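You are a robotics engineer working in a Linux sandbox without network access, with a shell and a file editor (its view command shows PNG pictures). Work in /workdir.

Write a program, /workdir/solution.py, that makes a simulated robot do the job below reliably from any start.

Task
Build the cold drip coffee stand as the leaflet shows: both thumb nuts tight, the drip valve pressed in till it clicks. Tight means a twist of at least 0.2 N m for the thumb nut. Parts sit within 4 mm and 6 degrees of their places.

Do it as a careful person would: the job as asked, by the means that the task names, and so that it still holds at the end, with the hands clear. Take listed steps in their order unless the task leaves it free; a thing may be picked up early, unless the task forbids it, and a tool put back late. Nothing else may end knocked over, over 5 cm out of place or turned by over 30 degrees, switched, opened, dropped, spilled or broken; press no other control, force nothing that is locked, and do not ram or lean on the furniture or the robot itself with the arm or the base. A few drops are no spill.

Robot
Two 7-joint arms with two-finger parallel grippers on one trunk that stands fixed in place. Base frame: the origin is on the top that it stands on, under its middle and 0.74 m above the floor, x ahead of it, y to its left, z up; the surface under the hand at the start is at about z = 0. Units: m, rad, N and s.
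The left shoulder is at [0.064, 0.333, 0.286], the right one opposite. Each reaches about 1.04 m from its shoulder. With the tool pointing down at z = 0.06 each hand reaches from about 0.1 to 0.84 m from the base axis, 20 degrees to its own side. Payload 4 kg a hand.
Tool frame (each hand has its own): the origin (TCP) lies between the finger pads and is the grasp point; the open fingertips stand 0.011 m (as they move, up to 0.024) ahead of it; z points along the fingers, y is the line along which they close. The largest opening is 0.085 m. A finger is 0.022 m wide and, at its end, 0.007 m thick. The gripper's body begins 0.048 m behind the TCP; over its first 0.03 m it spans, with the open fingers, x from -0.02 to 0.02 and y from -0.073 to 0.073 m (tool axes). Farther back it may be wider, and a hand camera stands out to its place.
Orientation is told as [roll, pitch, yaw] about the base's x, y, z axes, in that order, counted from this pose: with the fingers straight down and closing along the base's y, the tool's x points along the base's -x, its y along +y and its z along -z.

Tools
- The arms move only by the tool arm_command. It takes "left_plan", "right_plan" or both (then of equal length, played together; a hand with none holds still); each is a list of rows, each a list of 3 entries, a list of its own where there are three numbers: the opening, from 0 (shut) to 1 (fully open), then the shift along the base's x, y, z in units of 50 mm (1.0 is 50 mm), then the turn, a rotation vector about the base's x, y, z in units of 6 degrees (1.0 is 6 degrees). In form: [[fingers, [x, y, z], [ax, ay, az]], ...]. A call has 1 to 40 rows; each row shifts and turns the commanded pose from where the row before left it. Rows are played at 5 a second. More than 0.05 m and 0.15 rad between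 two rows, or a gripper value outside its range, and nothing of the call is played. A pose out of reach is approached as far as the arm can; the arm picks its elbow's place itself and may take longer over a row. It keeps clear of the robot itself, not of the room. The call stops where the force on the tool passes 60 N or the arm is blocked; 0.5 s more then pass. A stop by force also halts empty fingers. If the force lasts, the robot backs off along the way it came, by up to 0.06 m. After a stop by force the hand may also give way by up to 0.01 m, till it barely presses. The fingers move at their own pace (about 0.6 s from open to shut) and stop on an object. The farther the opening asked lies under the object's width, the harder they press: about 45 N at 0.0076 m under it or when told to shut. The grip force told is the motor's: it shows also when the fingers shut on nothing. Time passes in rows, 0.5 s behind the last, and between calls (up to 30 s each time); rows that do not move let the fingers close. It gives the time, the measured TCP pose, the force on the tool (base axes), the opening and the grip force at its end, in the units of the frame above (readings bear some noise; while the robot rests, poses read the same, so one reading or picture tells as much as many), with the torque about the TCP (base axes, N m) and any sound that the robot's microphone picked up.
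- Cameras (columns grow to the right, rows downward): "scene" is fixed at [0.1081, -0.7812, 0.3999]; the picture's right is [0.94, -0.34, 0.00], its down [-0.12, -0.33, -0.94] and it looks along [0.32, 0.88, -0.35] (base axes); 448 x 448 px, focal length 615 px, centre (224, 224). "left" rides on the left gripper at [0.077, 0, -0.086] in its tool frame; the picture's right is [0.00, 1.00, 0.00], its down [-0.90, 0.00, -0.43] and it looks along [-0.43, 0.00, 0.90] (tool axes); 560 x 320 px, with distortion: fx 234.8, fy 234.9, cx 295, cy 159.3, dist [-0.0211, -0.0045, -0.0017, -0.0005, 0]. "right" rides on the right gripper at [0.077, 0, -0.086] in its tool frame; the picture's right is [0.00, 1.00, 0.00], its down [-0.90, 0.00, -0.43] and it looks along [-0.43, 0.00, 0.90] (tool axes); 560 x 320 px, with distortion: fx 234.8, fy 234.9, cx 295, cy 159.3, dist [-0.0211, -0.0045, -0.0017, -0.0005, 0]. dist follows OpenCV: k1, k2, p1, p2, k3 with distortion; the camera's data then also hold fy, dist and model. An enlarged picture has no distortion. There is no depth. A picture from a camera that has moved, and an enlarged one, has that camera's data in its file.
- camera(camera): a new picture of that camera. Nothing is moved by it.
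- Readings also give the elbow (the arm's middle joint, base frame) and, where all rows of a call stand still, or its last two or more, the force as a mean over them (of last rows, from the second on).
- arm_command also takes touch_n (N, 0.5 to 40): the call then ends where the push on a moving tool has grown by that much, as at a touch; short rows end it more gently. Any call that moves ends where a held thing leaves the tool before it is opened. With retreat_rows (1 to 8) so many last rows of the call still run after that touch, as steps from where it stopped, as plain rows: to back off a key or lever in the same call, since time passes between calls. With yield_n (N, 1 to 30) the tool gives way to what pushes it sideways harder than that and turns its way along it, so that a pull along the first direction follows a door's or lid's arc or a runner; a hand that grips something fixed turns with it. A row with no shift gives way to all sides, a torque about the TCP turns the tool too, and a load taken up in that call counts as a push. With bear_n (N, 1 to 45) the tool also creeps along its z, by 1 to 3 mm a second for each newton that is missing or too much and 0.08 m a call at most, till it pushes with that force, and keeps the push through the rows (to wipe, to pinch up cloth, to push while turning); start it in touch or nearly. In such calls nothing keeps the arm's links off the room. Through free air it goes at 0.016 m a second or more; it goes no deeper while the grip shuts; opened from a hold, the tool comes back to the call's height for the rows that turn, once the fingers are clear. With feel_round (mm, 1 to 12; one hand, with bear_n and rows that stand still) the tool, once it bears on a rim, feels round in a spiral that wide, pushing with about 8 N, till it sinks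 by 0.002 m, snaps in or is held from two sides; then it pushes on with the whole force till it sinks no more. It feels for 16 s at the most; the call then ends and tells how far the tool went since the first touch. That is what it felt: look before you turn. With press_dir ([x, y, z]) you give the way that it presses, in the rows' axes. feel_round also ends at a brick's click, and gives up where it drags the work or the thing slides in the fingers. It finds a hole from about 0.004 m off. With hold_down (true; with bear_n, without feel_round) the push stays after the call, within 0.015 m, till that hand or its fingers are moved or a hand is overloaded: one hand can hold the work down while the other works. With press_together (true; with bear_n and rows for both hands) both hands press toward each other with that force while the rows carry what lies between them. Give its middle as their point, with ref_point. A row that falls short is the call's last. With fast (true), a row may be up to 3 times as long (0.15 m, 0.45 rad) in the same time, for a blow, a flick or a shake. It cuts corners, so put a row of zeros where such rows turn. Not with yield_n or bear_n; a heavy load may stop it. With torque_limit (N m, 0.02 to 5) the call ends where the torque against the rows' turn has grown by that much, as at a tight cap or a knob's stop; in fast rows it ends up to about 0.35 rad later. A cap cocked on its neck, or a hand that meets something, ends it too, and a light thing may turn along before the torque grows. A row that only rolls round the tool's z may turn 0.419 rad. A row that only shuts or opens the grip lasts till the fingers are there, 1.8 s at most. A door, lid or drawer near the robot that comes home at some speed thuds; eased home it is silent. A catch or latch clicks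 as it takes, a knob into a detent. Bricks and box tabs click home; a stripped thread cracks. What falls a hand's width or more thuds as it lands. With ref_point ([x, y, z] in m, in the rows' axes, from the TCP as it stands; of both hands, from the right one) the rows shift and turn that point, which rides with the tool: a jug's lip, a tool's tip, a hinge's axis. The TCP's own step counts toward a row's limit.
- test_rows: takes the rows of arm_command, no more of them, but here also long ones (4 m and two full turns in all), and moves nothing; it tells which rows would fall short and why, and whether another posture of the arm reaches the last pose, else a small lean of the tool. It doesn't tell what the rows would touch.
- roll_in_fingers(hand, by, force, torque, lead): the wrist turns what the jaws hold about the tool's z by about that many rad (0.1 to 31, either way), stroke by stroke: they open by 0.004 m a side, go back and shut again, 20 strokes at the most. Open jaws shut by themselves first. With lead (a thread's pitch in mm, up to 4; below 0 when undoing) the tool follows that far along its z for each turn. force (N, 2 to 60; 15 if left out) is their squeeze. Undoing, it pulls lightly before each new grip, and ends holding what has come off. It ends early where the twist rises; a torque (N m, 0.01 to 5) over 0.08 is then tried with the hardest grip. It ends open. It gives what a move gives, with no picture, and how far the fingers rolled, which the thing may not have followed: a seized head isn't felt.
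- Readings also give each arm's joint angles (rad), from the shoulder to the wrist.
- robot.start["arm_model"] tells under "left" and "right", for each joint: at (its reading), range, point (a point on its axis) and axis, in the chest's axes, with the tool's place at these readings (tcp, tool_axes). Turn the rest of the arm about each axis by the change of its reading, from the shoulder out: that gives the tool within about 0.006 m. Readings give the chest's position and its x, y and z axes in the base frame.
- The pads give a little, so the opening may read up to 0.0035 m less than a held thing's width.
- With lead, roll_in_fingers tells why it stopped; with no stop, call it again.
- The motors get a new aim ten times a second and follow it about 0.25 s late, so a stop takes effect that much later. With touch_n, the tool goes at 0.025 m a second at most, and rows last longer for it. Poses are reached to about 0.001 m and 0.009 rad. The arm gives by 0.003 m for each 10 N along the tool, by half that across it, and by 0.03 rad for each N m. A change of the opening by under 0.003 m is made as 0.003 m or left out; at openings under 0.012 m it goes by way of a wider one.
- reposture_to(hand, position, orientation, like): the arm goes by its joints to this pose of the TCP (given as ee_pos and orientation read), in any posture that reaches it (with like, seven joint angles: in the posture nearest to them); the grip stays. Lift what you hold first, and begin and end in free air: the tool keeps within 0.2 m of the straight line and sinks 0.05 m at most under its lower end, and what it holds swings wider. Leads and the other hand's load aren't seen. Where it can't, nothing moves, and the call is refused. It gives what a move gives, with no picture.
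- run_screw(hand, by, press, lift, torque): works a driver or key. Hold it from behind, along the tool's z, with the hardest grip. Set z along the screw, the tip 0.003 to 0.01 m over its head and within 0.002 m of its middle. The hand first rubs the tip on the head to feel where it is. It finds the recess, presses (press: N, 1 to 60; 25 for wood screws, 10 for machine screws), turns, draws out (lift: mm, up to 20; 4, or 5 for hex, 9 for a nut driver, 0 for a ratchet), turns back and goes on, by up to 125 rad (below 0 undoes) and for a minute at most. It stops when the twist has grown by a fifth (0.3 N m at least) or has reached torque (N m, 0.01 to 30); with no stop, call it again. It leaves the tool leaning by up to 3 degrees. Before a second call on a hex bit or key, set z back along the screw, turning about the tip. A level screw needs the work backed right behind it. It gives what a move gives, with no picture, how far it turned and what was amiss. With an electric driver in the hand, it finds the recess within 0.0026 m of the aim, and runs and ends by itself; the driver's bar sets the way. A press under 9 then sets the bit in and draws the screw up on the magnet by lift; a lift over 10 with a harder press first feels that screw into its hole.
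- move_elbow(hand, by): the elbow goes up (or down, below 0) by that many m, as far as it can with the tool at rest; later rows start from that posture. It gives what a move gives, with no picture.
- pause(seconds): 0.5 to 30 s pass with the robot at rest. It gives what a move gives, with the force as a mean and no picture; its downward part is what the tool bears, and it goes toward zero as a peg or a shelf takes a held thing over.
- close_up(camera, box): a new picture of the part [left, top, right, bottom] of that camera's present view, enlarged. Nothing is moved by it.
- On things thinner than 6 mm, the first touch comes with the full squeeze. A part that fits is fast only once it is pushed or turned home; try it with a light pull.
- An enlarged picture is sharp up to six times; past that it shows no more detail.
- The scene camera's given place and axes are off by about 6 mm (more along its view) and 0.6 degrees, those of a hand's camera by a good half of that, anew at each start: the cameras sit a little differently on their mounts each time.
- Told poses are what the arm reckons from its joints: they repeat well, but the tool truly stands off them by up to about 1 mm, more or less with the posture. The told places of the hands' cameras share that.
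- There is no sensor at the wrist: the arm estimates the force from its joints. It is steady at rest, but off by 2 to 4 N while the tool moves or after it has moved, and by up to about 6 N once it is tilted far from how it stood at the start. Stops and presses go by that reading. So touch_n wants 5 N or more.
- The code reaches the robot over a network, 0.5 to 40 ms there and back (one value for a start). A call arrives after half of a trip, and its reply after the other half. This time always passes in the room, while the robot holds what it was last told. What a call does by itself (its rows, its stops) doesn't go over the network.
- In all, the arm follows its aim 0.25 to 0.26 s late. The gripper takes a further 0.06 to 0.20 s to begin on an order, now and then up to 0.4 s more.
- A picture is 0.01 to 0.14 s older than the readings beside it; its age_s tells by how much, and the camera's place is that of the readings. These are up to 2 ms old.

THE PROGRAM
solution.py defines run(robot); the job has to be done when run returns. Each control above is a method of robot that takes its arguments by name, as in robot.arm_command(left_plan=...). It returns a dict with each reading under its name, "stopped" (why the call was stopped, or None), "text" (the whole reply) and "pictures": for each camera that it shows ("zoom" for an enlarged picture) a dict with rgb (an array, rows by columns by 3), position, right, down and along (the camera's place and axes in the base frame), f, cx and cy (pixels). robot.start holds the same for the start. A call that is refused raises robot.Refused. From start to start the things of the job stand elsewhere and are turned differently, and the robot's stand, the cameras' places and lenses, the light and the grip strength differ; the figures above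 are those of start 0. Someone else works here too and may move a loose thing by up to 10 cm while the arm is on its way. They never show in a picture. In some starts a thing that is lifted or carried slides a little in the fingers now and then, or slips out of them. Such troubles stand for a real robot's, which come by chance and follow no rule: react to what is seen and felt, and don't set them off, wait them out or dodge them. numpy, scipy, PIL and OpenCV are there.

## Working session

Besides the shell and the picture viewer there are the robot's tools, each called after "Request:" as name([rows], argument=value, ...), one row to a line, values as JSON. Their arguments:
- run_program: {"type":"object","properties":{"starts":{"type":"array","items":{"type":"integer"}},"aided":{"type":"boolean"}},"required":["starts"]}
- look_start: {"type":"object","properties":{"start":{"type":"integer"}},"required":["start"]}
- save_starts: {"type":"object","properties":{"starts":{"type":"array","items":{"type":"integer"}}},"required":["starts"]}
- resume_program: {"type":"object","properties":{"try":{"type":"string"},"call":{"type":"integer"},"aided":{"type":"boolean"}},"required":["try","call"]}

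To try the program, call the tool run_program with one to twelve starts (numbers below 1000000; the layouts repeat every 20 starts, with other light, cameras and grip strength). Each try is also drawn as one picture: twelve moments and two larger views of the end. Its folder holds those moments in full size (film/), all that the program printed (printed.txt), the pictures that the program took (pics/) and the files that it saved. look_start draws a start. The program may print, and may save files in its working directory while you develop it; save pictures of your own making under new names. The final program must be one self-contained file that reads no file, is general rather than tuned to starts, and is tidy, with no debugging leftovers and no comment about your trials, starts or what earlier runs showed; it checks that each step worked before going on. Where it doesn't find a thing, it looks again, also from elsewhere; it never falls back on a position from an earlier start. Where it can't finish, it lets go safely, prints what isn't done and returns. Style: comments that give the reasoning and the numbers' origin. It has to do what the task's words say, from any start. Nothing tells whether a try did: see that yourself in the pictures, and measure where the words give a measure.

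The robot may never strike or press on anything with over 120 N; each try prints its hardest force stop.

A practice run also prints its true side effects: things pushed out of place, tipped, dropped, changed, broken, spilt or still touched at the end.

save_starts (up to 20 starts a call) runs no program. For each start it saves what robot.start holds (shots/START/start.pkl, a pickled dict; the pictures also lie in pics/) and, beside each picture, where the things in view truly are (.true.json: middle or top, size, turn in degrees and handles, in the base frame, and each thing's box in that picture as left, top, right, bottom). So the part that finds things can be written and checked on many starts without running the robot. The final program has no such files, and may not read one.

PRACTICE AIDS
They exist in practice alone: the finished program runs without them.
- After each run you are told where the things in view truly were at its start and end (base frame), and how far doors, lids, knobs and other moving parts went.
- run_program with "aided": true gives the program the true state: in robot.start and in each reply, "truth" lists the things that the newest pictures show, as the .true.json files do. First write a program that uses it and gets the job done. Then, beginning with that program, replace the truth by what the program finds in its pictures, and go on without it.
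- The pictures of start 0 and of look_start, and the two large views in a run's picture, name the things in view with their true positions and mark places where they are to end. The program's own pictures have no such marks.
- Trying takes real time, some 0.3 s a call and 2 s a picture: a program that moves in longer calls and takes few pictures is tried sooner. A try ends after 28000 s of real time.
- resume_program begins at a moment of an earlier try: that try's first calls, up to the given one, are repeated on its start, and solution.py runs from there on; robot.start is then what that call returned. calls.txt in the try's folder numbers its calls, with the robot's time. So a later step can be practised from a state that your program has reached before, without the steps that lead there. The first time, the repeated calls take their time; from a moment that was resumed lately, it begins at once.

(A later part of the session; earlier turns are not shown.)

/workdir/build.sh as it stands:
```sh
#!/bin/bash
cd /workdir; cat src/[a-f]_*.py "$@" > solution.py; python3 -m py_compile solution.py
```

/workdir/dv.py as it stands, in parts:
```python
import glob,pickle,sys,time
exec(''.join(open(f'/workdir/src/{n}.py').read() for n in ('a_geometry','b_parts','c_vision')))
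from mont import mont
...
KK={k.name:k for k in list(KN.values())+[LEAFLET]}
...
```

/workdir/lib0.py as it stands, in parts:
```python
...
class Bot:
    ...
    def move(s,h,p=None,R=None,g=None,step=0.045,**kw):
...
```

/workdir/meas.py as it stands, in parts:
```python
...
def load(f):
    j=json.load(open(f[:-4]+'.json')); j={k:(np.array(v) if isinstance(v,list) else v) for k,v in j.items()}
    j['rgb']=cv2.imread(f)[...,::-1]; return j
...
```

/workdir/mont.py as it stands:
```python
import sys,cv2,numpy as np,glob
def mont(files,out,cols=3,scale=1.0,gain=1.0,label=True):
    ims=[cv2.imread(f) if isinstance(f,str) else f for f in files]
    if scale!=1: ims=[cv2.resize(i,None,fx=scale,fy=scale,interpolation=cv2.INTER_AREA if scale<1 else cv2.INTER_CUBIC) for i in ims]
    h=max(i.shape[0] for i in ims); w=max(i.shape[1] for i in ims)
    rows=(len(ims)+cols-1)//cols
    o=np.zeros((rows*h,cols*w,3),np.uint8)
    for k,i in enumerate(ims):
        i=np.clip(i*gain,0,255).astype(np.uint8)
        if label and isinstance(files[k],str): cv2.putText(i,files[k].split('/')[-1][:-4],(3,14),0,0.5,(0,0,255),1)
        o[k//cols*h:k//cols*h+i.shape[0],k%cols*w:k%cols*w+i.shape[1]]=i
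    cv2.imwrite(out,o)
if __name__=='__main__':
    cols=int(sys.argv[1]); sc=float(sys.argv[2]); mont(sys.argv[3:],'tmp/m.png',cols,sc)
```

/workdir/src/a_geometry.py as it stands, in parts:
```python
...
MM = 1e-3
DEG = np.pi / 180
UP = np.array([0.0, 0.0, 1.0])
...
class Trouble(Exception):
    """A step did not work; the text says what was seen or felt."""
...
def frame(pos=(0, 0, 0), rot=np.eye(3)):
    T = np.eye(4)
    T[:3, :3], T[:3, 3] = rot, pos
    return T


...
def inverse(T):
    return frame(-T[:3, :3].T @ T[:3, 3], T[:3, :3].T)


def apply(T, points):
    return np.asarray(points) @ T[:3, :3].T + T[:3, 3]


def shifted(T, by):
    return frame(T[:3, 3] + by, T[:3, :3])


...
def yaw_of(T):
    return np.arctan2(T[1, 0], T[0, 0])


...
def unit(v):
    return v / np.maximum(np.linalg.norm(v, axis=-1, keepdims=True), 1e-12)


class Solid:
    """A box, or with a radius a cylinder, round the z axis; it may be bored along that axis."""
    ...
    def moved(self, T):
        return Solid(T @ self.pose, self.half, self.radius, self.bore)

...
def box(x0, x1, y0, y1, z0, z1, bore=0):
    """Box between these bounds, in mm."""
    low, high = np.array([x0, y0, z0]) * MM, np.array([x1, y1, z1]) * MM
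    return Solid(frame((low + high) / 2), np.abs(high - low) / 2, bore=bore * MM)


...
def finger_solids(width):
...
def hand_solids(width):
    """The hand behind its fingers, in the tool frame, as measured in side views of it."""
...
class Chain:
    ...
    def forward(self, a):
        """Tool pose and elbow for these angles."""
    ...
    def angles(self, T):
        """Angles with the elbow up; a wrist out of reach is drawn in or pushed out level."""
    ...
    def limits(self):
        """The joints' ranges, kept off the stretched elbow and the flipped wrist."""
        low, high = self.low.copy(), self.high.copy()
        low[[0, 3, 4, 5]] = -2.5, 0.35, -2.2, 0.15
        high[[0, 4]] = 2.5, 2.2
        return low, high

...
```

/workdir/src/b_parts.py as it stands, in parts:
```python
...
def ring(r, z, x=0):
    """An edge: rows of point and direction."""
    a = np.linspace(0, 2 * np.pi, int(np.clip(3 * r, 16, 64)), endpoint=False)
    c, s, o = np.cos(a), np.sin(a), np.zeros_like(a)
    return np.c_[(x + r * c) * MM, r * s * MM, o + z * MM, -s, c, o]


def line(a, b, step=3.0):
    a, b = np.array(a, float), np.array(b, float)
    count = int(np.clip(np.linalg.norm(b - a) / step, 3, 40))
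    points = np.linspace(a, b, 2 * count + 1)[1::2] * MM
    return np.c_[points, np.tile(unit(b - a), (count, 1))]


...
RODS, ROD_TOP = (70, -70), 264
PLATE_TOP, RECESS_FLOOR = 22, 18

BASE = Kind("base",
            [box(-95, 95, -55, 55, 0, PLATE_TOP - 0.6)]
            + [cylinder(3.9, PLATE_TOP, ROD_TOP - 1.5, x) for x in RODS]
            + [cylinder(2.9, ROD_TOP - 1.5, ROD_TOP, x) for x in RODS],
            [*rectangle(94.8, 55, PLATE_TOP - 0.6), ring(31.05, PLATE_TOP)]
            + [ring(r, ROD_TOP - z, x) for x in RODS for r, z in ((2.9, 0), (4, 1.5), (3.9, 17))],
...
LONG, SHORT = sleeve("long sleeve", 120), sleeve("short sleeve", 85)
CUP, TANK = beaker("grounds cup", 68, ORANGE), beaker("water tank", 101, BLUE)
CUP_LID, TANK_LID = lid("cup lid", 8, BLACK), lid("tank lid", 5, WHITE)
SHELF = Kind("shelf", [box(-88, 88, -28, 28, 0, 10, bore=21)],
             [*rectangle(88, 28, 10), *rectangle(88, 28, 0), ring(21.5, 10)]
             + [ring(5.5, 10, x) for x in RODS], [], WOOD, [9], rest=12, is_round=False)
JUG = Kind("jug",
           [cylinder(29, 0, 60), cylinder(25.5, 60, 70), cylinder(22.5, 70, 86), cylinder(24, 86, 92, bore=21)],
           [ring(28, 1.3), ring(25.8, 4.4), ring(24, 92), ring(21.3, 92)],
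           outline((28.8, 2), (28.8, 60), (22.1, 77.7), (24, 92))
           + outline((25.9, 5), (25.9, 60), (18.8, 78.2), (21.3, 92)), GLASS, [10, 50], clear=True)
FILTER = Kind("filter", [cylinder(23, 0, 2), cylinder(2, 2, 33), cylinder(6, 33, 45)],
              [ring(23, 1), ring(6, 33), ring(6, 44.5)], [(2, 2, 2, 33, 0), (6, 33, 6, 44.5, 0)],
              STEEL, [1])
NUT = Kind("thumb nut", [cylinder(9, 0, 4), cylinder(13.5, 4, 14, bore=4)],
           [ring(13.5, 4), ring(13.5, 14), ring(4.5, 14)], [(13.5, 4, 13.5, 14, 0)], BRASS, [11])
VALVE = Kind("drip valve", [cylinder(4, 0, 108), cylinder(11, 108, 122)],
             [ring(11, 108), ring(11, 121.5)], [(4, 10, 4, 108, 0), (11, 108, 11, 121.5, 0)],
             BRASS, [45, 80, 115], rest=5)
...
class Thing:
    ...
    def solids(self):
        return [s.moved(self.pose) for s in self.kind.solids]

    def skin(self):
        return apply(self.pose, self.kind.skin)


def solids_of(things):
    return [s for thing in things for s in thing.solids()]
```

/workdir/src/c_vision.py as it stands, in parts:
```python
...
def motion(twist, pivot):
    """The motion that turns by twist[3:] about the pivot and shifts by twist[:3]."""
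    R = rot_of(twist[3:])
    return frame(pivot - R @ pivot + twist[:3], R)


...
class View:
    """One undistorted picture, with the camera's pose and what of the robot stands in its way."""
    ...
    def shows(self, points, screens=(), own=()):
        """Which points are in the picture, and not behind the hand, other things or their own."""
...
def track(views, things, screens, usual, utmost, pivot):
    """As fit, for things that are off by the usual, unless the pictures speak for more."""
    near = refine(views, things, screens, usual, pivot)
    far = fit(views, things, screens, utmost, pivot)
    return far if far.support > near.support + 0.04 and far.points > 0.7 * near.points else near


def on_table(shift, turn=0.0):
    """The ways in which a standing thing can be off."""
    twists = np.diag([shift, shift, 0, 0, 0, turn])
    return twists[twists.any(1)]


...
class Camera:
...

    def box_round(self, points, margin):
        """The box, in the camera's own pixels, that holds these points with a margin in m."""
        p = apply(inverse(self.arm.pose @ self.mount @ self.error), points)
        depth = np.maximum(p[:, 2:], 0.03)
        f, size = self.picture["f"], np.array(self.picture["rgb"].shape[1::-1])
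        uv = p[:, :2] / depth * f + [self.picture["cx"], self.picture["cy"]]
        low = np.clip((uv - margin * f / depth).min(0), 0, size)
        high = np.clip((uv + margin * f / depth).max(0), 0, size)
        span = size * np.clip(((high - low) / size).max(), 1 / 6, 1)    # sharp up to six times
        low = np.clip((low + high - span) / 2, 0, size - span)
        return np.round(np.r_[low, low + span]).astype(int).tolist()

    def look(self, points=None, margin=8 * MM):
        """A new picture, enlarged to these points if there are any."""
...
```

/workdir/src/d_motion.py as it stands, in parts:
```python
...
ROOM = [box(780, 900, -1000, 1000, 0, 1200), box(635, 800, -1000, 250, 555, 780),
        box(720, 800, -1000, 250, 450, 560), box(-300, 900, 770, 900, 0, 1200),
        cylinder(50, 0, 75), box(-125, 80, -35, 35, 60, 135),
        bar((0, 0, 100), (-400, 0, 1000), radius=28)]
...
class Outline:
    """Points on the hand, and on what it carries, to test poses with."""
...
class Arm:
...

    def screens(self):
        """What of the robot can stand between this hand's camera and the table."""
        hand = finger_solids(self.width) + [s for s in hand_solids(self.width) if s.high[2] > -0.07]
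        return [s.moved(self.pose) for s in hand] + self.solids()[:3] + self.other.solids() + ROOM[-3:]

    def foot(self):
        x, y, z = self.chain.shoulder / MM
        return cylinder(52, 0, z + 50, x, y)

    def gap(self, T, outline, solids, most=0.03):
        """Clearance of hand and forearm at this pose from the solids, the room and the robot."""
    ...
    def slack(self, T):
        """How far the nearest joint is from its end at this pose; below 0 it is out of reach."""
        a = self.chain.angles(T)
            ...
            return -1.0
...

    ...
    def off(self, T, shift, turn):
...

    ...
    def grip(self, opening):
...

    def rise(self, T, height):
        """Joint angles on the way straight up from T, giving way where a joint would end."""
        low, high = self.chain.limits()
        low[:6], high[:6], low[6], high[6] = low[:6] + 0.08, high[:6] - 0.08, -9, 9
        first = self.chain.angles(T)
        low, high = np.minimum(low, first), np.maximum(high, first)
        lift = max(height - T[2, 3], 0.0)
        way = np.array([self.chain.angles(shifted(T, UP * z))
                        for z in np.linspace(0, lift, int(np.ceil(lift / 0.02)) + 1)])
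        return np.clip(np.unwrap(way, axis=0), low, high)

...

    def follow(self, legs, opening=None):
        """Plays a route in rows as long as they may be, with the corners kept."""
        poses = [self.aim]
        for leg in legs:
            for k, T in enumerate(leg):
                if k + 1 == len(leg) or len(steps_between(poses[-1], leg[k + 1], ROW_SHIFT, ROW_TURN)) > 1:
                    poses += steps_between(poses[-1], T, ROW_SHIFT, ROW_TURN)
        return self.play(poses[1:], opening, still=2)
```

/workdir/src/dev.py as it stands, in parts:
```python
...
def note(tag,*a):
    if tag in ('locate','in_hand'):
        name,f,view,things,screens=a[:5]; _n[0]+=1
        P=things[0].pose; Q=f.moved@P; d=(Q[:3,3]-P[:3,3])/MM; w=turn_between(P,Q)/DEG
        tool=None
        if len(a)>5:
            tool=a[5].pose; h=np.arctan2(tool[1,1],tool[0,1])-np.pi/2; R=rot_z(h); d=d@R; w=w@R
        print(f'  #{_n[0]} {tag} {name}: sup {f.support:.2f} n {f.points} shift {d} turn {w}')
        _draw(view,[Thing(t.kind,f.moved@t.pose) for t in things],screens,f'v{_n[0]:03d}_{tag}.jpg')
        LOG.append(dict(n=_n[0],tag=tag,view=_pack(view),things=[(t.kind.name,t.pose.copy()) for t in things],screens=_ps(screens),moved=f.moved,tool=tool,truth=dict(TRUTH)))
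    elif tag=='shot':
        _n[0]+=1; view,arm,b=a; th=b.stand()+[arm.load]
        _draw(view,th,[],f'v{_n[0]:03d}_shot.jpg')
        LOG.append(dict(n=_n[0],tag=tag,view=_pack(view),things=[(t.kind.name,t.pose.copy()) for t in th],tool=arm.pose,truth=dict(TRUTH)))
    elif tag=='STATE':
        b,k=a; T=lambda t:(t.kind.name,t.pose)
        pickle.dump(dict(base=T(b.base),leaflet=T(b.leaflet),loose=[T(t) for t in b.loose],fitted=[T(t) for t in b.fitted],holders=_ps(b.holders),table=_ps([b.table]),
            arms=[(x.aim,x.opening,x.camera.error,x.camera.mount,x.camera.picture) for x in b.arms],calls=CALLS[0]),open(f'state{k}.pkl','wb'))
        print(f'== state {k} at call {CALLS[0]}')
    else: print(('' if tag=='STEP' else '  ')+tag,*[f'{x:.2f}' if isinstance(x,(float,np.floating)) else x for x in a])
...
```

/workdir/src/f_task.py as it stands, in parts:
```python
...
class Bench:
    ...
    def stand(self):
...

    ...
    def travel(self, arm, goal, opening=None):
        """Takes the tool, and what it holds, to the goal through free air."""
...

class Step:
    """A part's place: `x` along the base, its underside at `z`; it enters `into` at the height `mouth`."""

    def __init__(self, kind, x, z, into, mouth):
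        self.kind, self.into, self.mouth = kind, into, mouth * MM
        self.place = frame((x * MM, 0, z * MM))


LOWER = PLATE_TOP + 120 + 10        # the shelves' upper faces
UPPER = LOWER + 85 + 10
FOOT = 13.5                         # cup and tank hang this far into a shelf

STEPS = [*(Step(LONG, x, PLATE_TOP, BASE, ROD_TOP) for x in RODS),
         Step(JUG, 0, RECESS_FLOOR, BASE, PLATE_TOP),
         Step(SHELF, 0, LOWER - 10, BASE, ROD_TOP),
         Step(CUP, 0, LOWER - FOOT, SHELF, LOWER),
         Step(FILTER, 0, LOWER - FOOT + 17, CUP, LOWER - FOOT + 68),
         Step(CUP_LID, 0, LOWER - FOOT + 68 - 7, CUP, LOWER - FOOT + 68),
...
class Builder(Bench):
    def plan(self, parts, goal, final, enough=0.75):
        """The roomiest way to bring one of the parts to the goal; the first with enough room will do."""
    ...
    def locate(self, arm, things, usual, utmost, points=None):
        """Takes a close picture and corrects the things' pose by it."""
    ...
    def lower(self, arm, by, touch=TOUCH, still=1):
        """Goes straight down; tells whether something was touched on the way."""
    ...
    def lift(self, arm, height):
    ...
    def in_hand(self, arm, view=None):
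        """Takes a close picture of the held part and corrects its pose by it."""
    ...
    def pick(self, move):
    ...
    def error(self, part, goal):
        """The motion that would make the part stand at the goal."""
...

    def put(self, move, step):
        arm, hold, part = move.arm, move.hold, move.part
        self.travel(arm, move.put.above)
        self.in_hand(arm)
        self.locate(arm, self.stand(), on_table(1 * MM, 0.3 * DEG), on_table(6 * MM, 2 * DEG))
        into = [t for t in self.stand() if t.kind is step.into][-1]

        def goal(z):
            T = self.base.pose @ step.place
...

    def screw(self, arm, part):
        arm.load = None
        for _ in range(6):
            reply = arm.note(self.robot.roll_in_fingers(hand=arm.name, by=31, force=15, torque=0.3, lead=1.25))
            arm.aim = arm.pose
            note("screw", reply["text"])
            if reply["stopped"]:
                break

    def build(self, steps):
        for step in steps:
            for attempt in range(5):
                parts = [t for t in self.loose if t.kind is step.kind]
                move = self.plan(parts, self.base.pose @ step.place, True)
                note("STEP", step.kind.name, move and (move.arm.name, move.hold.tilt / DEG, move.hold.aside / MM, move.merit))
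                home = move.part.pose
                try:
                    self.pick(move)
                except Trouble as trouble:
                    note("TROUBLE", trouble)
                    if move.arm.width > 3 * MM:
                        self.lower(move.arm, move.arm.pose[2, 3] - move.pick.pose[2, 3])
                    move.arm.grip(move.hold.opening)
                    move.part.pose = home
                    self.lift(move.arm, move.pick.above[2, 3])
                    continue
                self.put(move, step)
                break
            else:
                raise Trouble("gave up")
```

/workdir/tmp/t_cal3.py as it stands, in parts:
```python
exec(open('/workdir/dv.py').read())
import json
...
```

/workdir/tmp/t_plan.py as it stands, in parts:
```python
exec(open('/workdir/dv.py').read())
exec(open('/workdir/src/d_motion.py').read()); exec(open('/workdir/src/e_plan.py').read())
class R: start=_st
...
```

View /workdir/tmp/m.png

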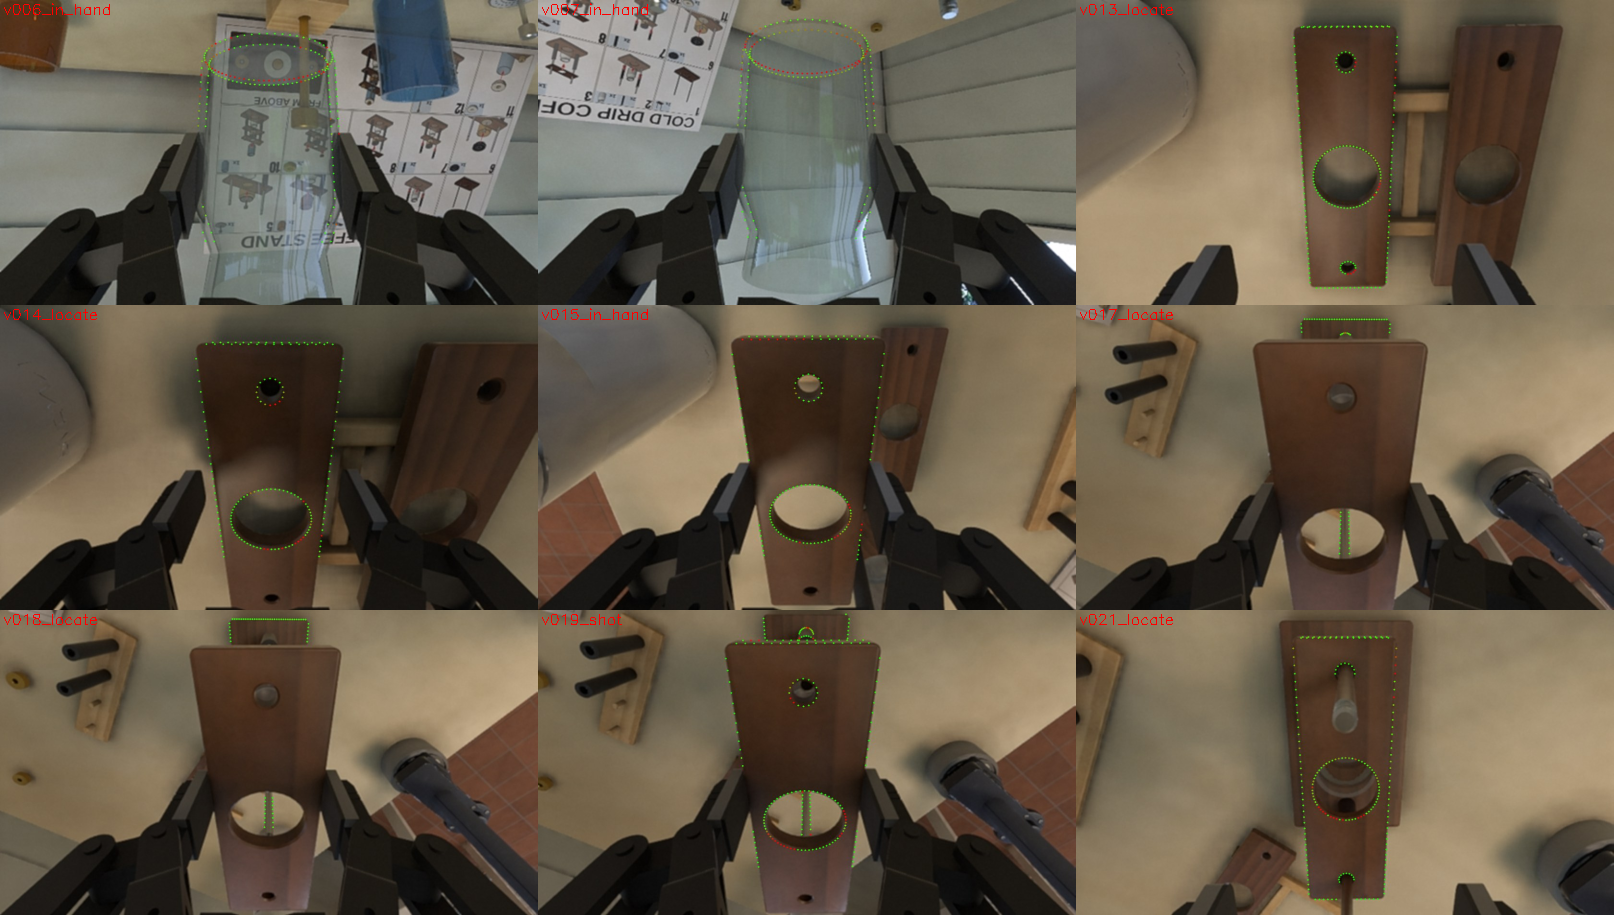

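```bash
cd /workdir && cat > tmp/off.py <<'E'
import os,sys
sys.path.insert(0,'/workdir')
exec(open('/workdir/dv.py').read().replace("for n in ('a_geometry','b_parts','c_vision')","for n in [os.path.basename(f)[:-3] for f in sorted(glob.glob('/workdir/src/[a-h]_*.py'))]"))
def note(*a): pass
class R0: start=_st
def load_state(run,k):
    st=pickle.load(open(glob.glob(f'/workdir/runs/{run}*/state{k}.pkl')[0],'rb')); b=Builder(R0)
    T=lambda t:Thing(KK[t[0]],t[1])
    b.base,b.leaflet,b.loose,b.fitted=T(st['base']),T(st['leaflet']),[T(t) for t in st['loose']],[T(t) for t in st['fitted']]
    b.holders=[Solid(*s) for s in st['holders']]; b.table=Solid(*st['table'][0])
    for x,a in zip(b.arms,st['arms']):
        x.aim,x.opening,x.camera.error,x.camera.mount=a[:4]; x.pose=x.aim; x.width=x.opening; x.angles=x.chain.angles(x.pose); x.elbow=x.chain.forward(x.angles)[1]
    return b
E
cat > tmp/t1.py <<'E'
exec(open('/workdir/tmp/off.py').read())
b=load_state('021',4); step=STEPS[4]
m=b.plan([t for t in b.loose if t.kind is step.kind],b.base.pose@step.place,True); arm=m.arm
print(arm.aim[:3,3],arm.angles,m.pick.above[:3,3],arm.chain.angles(m.pick.above))
o=Outline(0.075); print([arm.gap(T,o,b.solids()) for T in (arm.aim,m.pick.above)])
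for h in (0.3,0.34,0.4,0.46,0.52):
    out,back=arm.rise(arm.aim,h),arm.rise(m.pick.above,h)[::-1]
    print(h,[round(arm.gap(arm.chain.forward(a)[0],o,b.solids())*1e3) for a in np.vstack([out,np.linspace(out[-1],back[0],12),back])])
print(arm.other.pose[:3,3],arm.other.elbow)
E
python3 tmp/t1.py
```

```text
[0.317 0.033 0.311] [0.923 0.328 0.    1.449 0.047 1.361 1.817] [ 0.588 -0.418  0.16 ] [-0.165  0.661  0.     1.402  0.     1.079  2.278]
[0.029999999999999992, 0.029999999999999992]
0.3 [30, 30, 30, 30, 30, 30, 30, 30, 30, 13, 1, -6, -8, -8, -8, -8, -8, -6, 2, 14, 28, 30]
0.34 [30, 30, 30, 30, 30, 30, 30, 30, 30, 30, 30, 13, 0, -7, -8, -8, -8, -8, -8, -8, -8, -6, 2, 13, 27, 30]
0.4 [30, 30, 30, 30, 30, 30, 30, 30, 30, 30, 30, 30, 30, 29, 12, 0, -7, -8, -8, -8, -8, -8, -8, -8, -8, -8, -8, -7, 1, 13, 27, 30]
0.46 [30, 30, 30, 30, 30, 30, 30, 30, 30, 30, 30, 30, 30, 30, 30, 21, 6, 1, -6, -18, -22, -22, -6, -8, -8, -8, -8, -8, -8, -8, -8, -8, -8, -7, 0, 12, 27, 30]
0.52 [30, 30, 30, 30, 30, 30, 30, 30, 30, 30, 30, 30, 30, 30, 30, 30, 30, 30, 13, -7, -20, -22, -20, -15, -15, -23, -20, -15, -9, -8, -8, -8, -8, -8, -8, -8, -8, -8, -8, -7, 0, 12, 26, 30]
[0.14 0.6  0.42] [0.051 0.299 0.705]
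```

```bash
cd /workdir && python3 - <<'E'
s=open('src/d_motion.py').read()
a=s.index("    def rise(self"); b=s.index("    def follow(self")
s=s[:a]+'''    def rise(self, T, height, inward):
        """Joint angles on the way up from T and in toward the shoulder, giving way where a joint would end."""
        low, high = self.chain.limits()
        low[:6], high[:6], low[6], high[6] = low[:6] + 0.08, high[:6] - 0.08, -9, 9
        first = self.chain.angles(T)
        low, high = np.minimum(low, first), np.maximum(high, first)
        shift = UP * (height - T[2, 3]) + inward * unit((self.chain.shoulder - T[:3, 3]) * [1, 1, 0])
        way = np.array([self.chain.angles(shifted(T, k * shift))
                        for k in np.linspace(0, 1, int(np.ceil(np.linalg.norm(shift) / 0.02)) + 1)])
        return np.clip(np.unwrap(way, axis=0), low, high)

    def route(self, goal, outline, solids, deck):
        """A clear way to the goal: up, across above the deck's height, and down; the lowest that will do."""
        ends = self.aim, goal
        aloft = solids + [box(0, 800, -800, 800, -100, deck / MM - 20)]

        def clear(way, near, need):
            return all(self.gap(self.chain.forward(a)[0], outline, near, need + MM) >= need for a in way)

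        @functools.cache
        def leg(end, height, inward):
            way = self.rise(ends[end], height, inward)
            need = np.clip(self.gap(ends[end], outline, solids) - 2 * MM, -MM / 2, 0.01)
            return way if clear(way[1:], solids, need) else None

        tops = [{(max(z, T[2, 3]), inward) for z in (0, *np.arange(0.22, 0.55, 0.06)) for inward in (0, 0.12)}
                for T in ends]
        for up, down in sorted(itertools.product(*tops), key=lambda pair: np.sum(pair)):
            out, back = leg(0, *up), leg(1, *down)
            if out is None or back is None:
                continue
            # The last joint cannot pass its ends: count it from where it really stands.
            out[:, 6] += 2 * np.pi * np.round((self.angles[6] - out[0, 6]) / (2 * np.pi))
            change = np.abs(back[-1] - out[-1]) @ [0.6, 0.7, 0, 0.6, 0.4, 0.4, 0.15]
            across = np.linspace(out[-1], back[-1], int(change / 0.015) + 3)[1:-1]
            if clear(across[::6], aloft, 0.02) and clear(across, aloft, 0.02):
                return [[self.chain.forward(a)[0] for a in way] for way in (out, across, back[::-1])]
        return None

'''+s[b:]
open('src/d_motion.py','w').write(s)
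s=open('src/b_parts.py').read()
s=s.replace("PLATE_TOP, RECESS_FLOOR = 22, 18","PLATE_TOP, RECESS_FLOOR = 22, 16")
open('src/b_parts.py','w').write(s)

s=open('src/c_vision.py').read()
s=s.replace('''    def box_round(self''','''    def foresee(self, T):
        """The view as it would be from this pose of the tool, for telling what would be hidden."""
        return View(self.picture, T @ self.mount @ self.error, self.arm.hand_screens(T))

    def box_round(self''')
open('src/c_vision.py','w').write(s)
s=open('src/d_motion.py').read()
a=s.index("    def screens(self"); b=s.index("    def foot(self")
s=s[:a]+'''    def hand_screens(self, T):
        hand = finger_solids(self.width) + [s for s in hand_solids(self.width) if s.high[2] > -0.07]
        return [s.moved(T) for s in hand]

    def screens(self):
        """What of the robot can stand between this hand's camera and the table."""
        return self.hand_screens(self.pose) + self.solids()[:3] + self.other.solids() + ROOM[-3:]

'''+s[b:]
open('src/d_motion.py','w').write(s)

s=open('src/f_task.py').read()
a=s.index("class Step:"); b=s.index("LOWER = PLATE_TOP")
s=s[:a]+'''class Step:
    """A part's place, in mm: `x` along the base and its underside at `z`.

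    It goes into, or over, a rim of this radius that a part of the kind `into` has at the height `mouth`.
    """

    def __init__(self, kind, x, z, into, mouth, radius):
        self.kind, self.into, self.mouth = kind, into, mouth * MM
        self.place = frame((x * MM, 0, z * MM))
        self.rims = np.vstack([ring(radius, mouth, at)[:, :3] for at in (RODS if kind is SHELF else [x])])


'''+s[b:]
a=s.index("STEPS = ["); b=s.index("TOUCH = ")
s=s[:a]+'''CUP_TOP, TANK_TOP = LOWER - FOOT + 68, UPPER - FOOT + 101

STEPS = [*(Step(LONG, x, PLATE_TOP, BASE, ROD_TOP, 4) for x in RODS),
         Step(JUG, 0, RECESS_FLOOR, BASE, PLATE_TOP, 31),
         Step(SHELF, 0, LOWER - 10, BASE, ROD_TOP, 4),
         Step(CUP, 0, LOWER - FOOT, SHELF, LOWER, 21.5),
         Step(FILTER, 0, LOWER - FOOT + 17, CUP, CUP_TOP, 25),
         Step(CUP_LID, 0, CUP_TOP - 7, CUP, CUP_TOP, 25),
         *(Step(SHORT, x, LOWER, BASE, ROD_TOP, 4) for x in RODS),
         Step(SHELF, 0, UPPER - 10, BASE, ROD_TOP, 4),
         *(Step(NUT, x, UPPER, BASE, ROD_TOP, 4) for x in RODS),
         Step(TANK, 0, UPPER - FOOT, SHELF, UPPER, 21.5),
         Step(TANK_LID, 0, TANK_TOP - 7, TANK, TANK_TOP, 25),
         Step(VALVE, 0, TANK_TOP + 8 - 108, TANK_LID, TANK_TOP + 8, 8)]
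'''+s[b:]
a=s.index("    def put(self"); b=s.index("    def screw(self")
s=s[:a]+'''    def step_aside(self, arm, points):
        """Moves a little, if need be, so that the held part does not hide these points from the camera."""
        outline = Outline(arm.width, apply(inverse(arm.pose), arm.load.skin()))
        side = arm.pose[:3, 1]
        ahead = np.cross(side, UP)
        options = []
        for x, y, z in itertools.product((0, 0.03, 0.06), (0, 0.055, -0.055), (0, 0.03)):
            shift = x * ahead + y * side + z * UP
            T = shifted(arm.aim, shift)
            if arm.slack(T) > 0.03 and arm.gap(T, outline, self.solids(arm.load)) > 12 * MM:
                hiding = Thing(arm.load.kind, shifted(arm.load.pose, shift)).solids()
                seen = arm.camera.foresee(T).shows(np.vstack([points + UP * 2 * MM, points + 5 * MM * ahead]), hiding)
                options.append((seen.mean() - 2 * np.linalg.norm(shift), tuple(shift)))
        shift = np.array(max(options, default=(0, (0, 0, 0)))[1])
        note("aside", shift / MM, max(options, default=0))
        if shift.any():
            arm.line(shifted(arm.aim, shift), still=1)

    def find_mouth(self, arm, step, into, goal):
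        """Looks at where the part is to go in, and corrects the goal by it."""
        rims = apply(goal @ inverse(step.place), step.rims)
        middle = rims.mean(0)
        view = arm.camera.look(np.vstack([rims + UP * 5 * MM, rims - UP * 22 * MM]), 14 * MM)
        things = [into] if into.kind is not SHELF else [into, self.base]
        screens = solids_of(t for t in self.things() if t not in things)
        # The hand is not quite where it is told, nor quite so turned.
        usual = np.diag([0.8 * MM, 0.8 * MM, 0.4 * MM, 0.1 * DEG, 0.1 * DEG, 0.3 * DEG])
        found = track([view], things, screens, usual, on_table(5 * MM, (step.kind is SHELF) * DEG), middle)
        note("locate", into.kind.name, found, view, things, screens, arm, middle)
        if found.support < 0.45:
            raise Trouble(f"the {into.kind.name} does not show where it was")
        return motion(np.r_[apply(found.moved, middle) - middle, 0, 0, yaw_of(found.moved)], middle) @ goal

    def put(self, move, step):
        arm, hold, part = move.arm, move.hold, move.part
        into = [t for t in self.stand() if t.kind is step.into][-1]
        goal = self.base.pose @ step.place
        if into is not self.base:
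            goal[:2, 3] = into.pose[:2, 3]
        entry = step.mouth - step.place[2, 3]

        def over(height):
            return self.error(part, shifted(goal, UP * height)) @ arm.pose

        self.travel(arm, move.put.above)
        self.step_aside(arm, apply(goal @ inverse(step.place), step.rims))
        goal = self.find_mouth(arm, step, into, goal)
        self.in_hand(arm)
        arm.line(over(move.put.above[2, 3] - move.put.pose[2, 3]))
        if part.pose[2, 3] > step.mouth + 45 * MM:
            if self.lower(arm, part.pose[2, 3] - step.mouth - 25 * MM):
                raise Trouble("met something")
            self.in_hand(arm)
        arm.line(over(entry + 5 * MM), speed=0.03, still=1)
        note("shot", arm.camera.look(apply(goal @ inverse(step.place), step.rims), 20 * MM), arm, self)
        self.lower(arm, part.pose[2, 3] - goal[2, 3] + 8 * MM)
        note("seat", (part.pose[:3, 3] - goal[:3, 3]) / MM)
        self.in_hand(arm)
        if step.kind is NUT:
            self.screw(arm, part)
        elif step.kind is VALVE:
            self.lower(arm, 15 * MM, touch=35)
        elif part.pose[2, 3] > goal[2, 3] + 4.5 * MM:
            raise Trouble(f"the {part.kind.name} stops {(part.pose[2, 3] - goal[2, 3]) / MM:.0f} mm short")
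        arm.load = None
        arm.grip(hold.release)
        part.pose = goal
        self.loose.remove(part)
        self.fitted.append(part)
        self.locate(arm, [part], np.eye(6)[:3] * 1 * MM, np.eye(6)[:3] * 4 * MM)
        part.pose[2, 3] = step.place[2, 3]
        self.lift(arm, move.put.above[2, 3])

'''+s[b:]
s=s.replace('''                    if move.arm.width > 3 * MM:
''','''                    if move.arm.width > 3 * MM and move.arm.opening == 0:
''')
open('src/f_task.py','w').write(s)
s=open('src/dev.py').read()
s=s.replace("P=things[0].pose; Q=","P=things[0].pose if len(a)<7 else frame(a[6]); Q=")
open('src/dev.py','w').write(s)
E
echo "('021_start24',4)" > tmp/resume.txt; ./build.sh src/dev.py
```

```text
(no output)
```

Request:
resume_program(try="021_start24", call=141, aided=true)

```text
start 24: the program ran to its end; ended at 390 s after 47 calls; force stops 0; side effects: ct filter is still touched; picture: runs/022_start24/film.png
truly, at the start (base frame, m): stand base middle [0.303, 0.05, 0.132], turned 128.0 degrees; long sleeve middle [0.501, 0.295, 0.07], turned -82.0 degrees; short sleeve middle [0.516, 0.196, 0.053], turned -82.0 degrees; stand shelf middle [0.2, 0.274, 0.017], turned -88.0 degrees; long sleeve middle [0.508, 0.245, 0.07], turned -82.0 degrees; short sleeve middle [0.523, 0.146, 0.053], turned -82.0 degrees; stand shelf middle [0.29, 0.277, 0.017], turned -88.0 degrees; coffee jug middle [0.446, -0.214, 0.046], turned -177.0 degrees; grounds cup middle [0.588, -0.418, 0.034], turned -112.0 degrees; water tank middle [0.509, -0.089, 0.051], turned 88.0 degrees; steel filter middle [0.503, 0.024, 0.023], turned 47.0 degrees; cup lid middle [0.246, -0.284, 0.008], turned -118.0 degrees; tank lid middle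 [0.441, -0.35, 0.008], turned 135.0 degrees; thumb nut middle [0.573, 0.498, 0.007], turned 93.0 degrees; thumb nut middle [0.622, 0.291, 0.007], turned -69.0 degrees; drip valve middle [0.529, -0.175, 0.066], turned -94.0 degrees
truly, at the end (base frame, m): stand base middle [0.303, 0.05, 0.132], turned 128.0 degrees; long sleeve middle [0.26, 0.106, 0.082], turned 39.0 degrees; short sleeve middle [0.516, 0.196, 0.053], turned -82.0 degrees; stand shelf middle [0.302, 0.05, 0.147], turned 128.0 degrees; long sleeve middle [0.346, -0.005, 0.082], turned -133.0 degrees; short sleeve middle [0.523, 0.146, 0.053], turned -82.0 degrees; stand shelf middle [0.29, 0.277, 0.017], turned -88.0 degrees; coffee jug middle [0.32, 0.064, 0.068], turned -142.0 degrees; grounds cup middle [0.302, 0.05, 0.17], turned -148.0 degrees; water tank middle [0.509, -0.089, 0.051], turned 88.0 degrees; steel filter middle [0.3, 0.05, 0.179], turned -45.0 degrees; cup lid middle [0.246, -0.284, 0.008], turned -118.0 degrees; tank lid middle [0.441, -0.35, 0.008], turned 135.0 degrees; thumb nut middle [0.573, 0.498, 0.007], turned 93.0 degrees; thumb nut middle [0.622, 0.291, 0.007], turned -69.0 degrees; drip valve middle [0.529, -0.175, 0.066], turned -94.0 degrees
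 0. 0.]
  lower 94.45 False [ -0.57  -0.66 -94.64] [-0.1  0.6  1.4]
  #2 locate grounds cup: sup 0.70 n 191 shift [-0.01  0.17  0.  ] turn [0. 0. 0.]
  at grip [-0.85  0.32 -0.19]
  grip 54.90 [0.1 0.3 1. ]
  #3 in_hand grounds cup: sup 0.72 n 152 shift [ 0.55  0.49 -0.36] turn [-0.   -0.39  0.  ]
  aside [30.   -0.09  0.  ] (np.float64(0.94), (np.float64(0.029999865000101253), np.float64(-8.999986500006076e-05), np.float64(0.0)))
  #4 locate shelf: sup 0.77 n 175 shift [-0.72  0.31 -0.  ] turn [ 0.07 -0.06  0.2 ]
  #5 in_hand grounds cup: sup 0.75 n 149 shift [-0.86 -0.3  -3.05] turn [-0.    0.23 -0.  ]
  lower 111.70 False [  -0.67    0.26 -111.61] [ 0.3 -0.6  0.7]
  #6 in_hand grounds cup: sup 0.71 n 148 shift [ 0.82  0.24 -0.67] turn [-0.  -0.2  0. ]
  lower 26.31 True [  0.11  -0.01 -22.09] [ 0.6 -0.3  2.4]
  seat [ 0.56 -0.09 -3.58]
  #8 in_hand grounds cup: sup 0.73 n 149 shift [ 0.06 -0.17 -0.06] turn [ 0.   -0.03  0.  ]
  #9 locate grounds cup: sup 0.70 n 162 shift [ 0.04 -0.29 -3.63] turn [0. 0. 0.]
== state 5 at call 167
STEP filter ('right', 0.0, 0.0, 1.0)
  #10 locate filter: sup 0.58 n 108 shift [-0.97 -0.06  0.  ] turn [0. 0. 0.]
  lower 109.00 False [   0.21    0.2  -109.5 ] [-0.3  0.6  0.8]
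  #11 locate filter: sup 0.61 n 83 shift [ 0.83 -0.33  0.  ] turn [0. 0. 0.]
  at grip [-0.64 -0.12 -0.5 ]
  grip 11.60 [0.  0.5 0.6]
  #12 in_hand filter: sup 0.74 n 57 shift [ 3.56  0.04 -5.06] turn [-0.   -2.04 -0.  ]
  aside [30.   -0.27  0.  ] (np.float64(0.9400001199940801), (np.float64(0.029998721230735634), np.float64(-0.000270415794302508), np.float64(0.0)))
  #13 locate grounds cup: sup 0.74 n 129 shift [-1.22 -0.13 -0.4 ] turn [-0.    0.01  0.  ]
  #14 in_hand filter: sup 0.77 n 57 shift [-0.16 -0.01  0.24] turn [-0.    0.07 -0.  ]
  lower 56.80 False [ -0.32  -0.56 -57.01] [ 0.6 -0.3 -0.3]
  #15 in_hand filter: sup 0.79 n 58 shift [-3.54  0.    3.  ] turn [-0.    1.7   0.01]
  lower 64.38 True [ -0.21  -0.13 -56.92] [-0.7 -0.4  1. ]
  seat [-0.11 -0.01 -0.92]
  #17 in_hand filter: sup 0.50 n 66 shift [-7.87  0.28  6.64] turn [0.   4.24 0.02]
Traceback (most recent call last):
  File "solution.py", line 1523, in run
    b.build(STEPS[k:k+1])
    ~~~~~~~^^^^^^^^^^^^^^
  File "solution.py", line 1454, in build
    self.put(move, step)
    ~~~~~~~~^^^^^^^^^^^^
  File "solution.py", line 1418, in put
    raise Trouble(f"the {part.kind.name} stops {(part.pose[2, 3] - goal[2, 3]) / MM:.0f} mm short")
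<run_path>.Trouble: the filter stops 6 mm short
```

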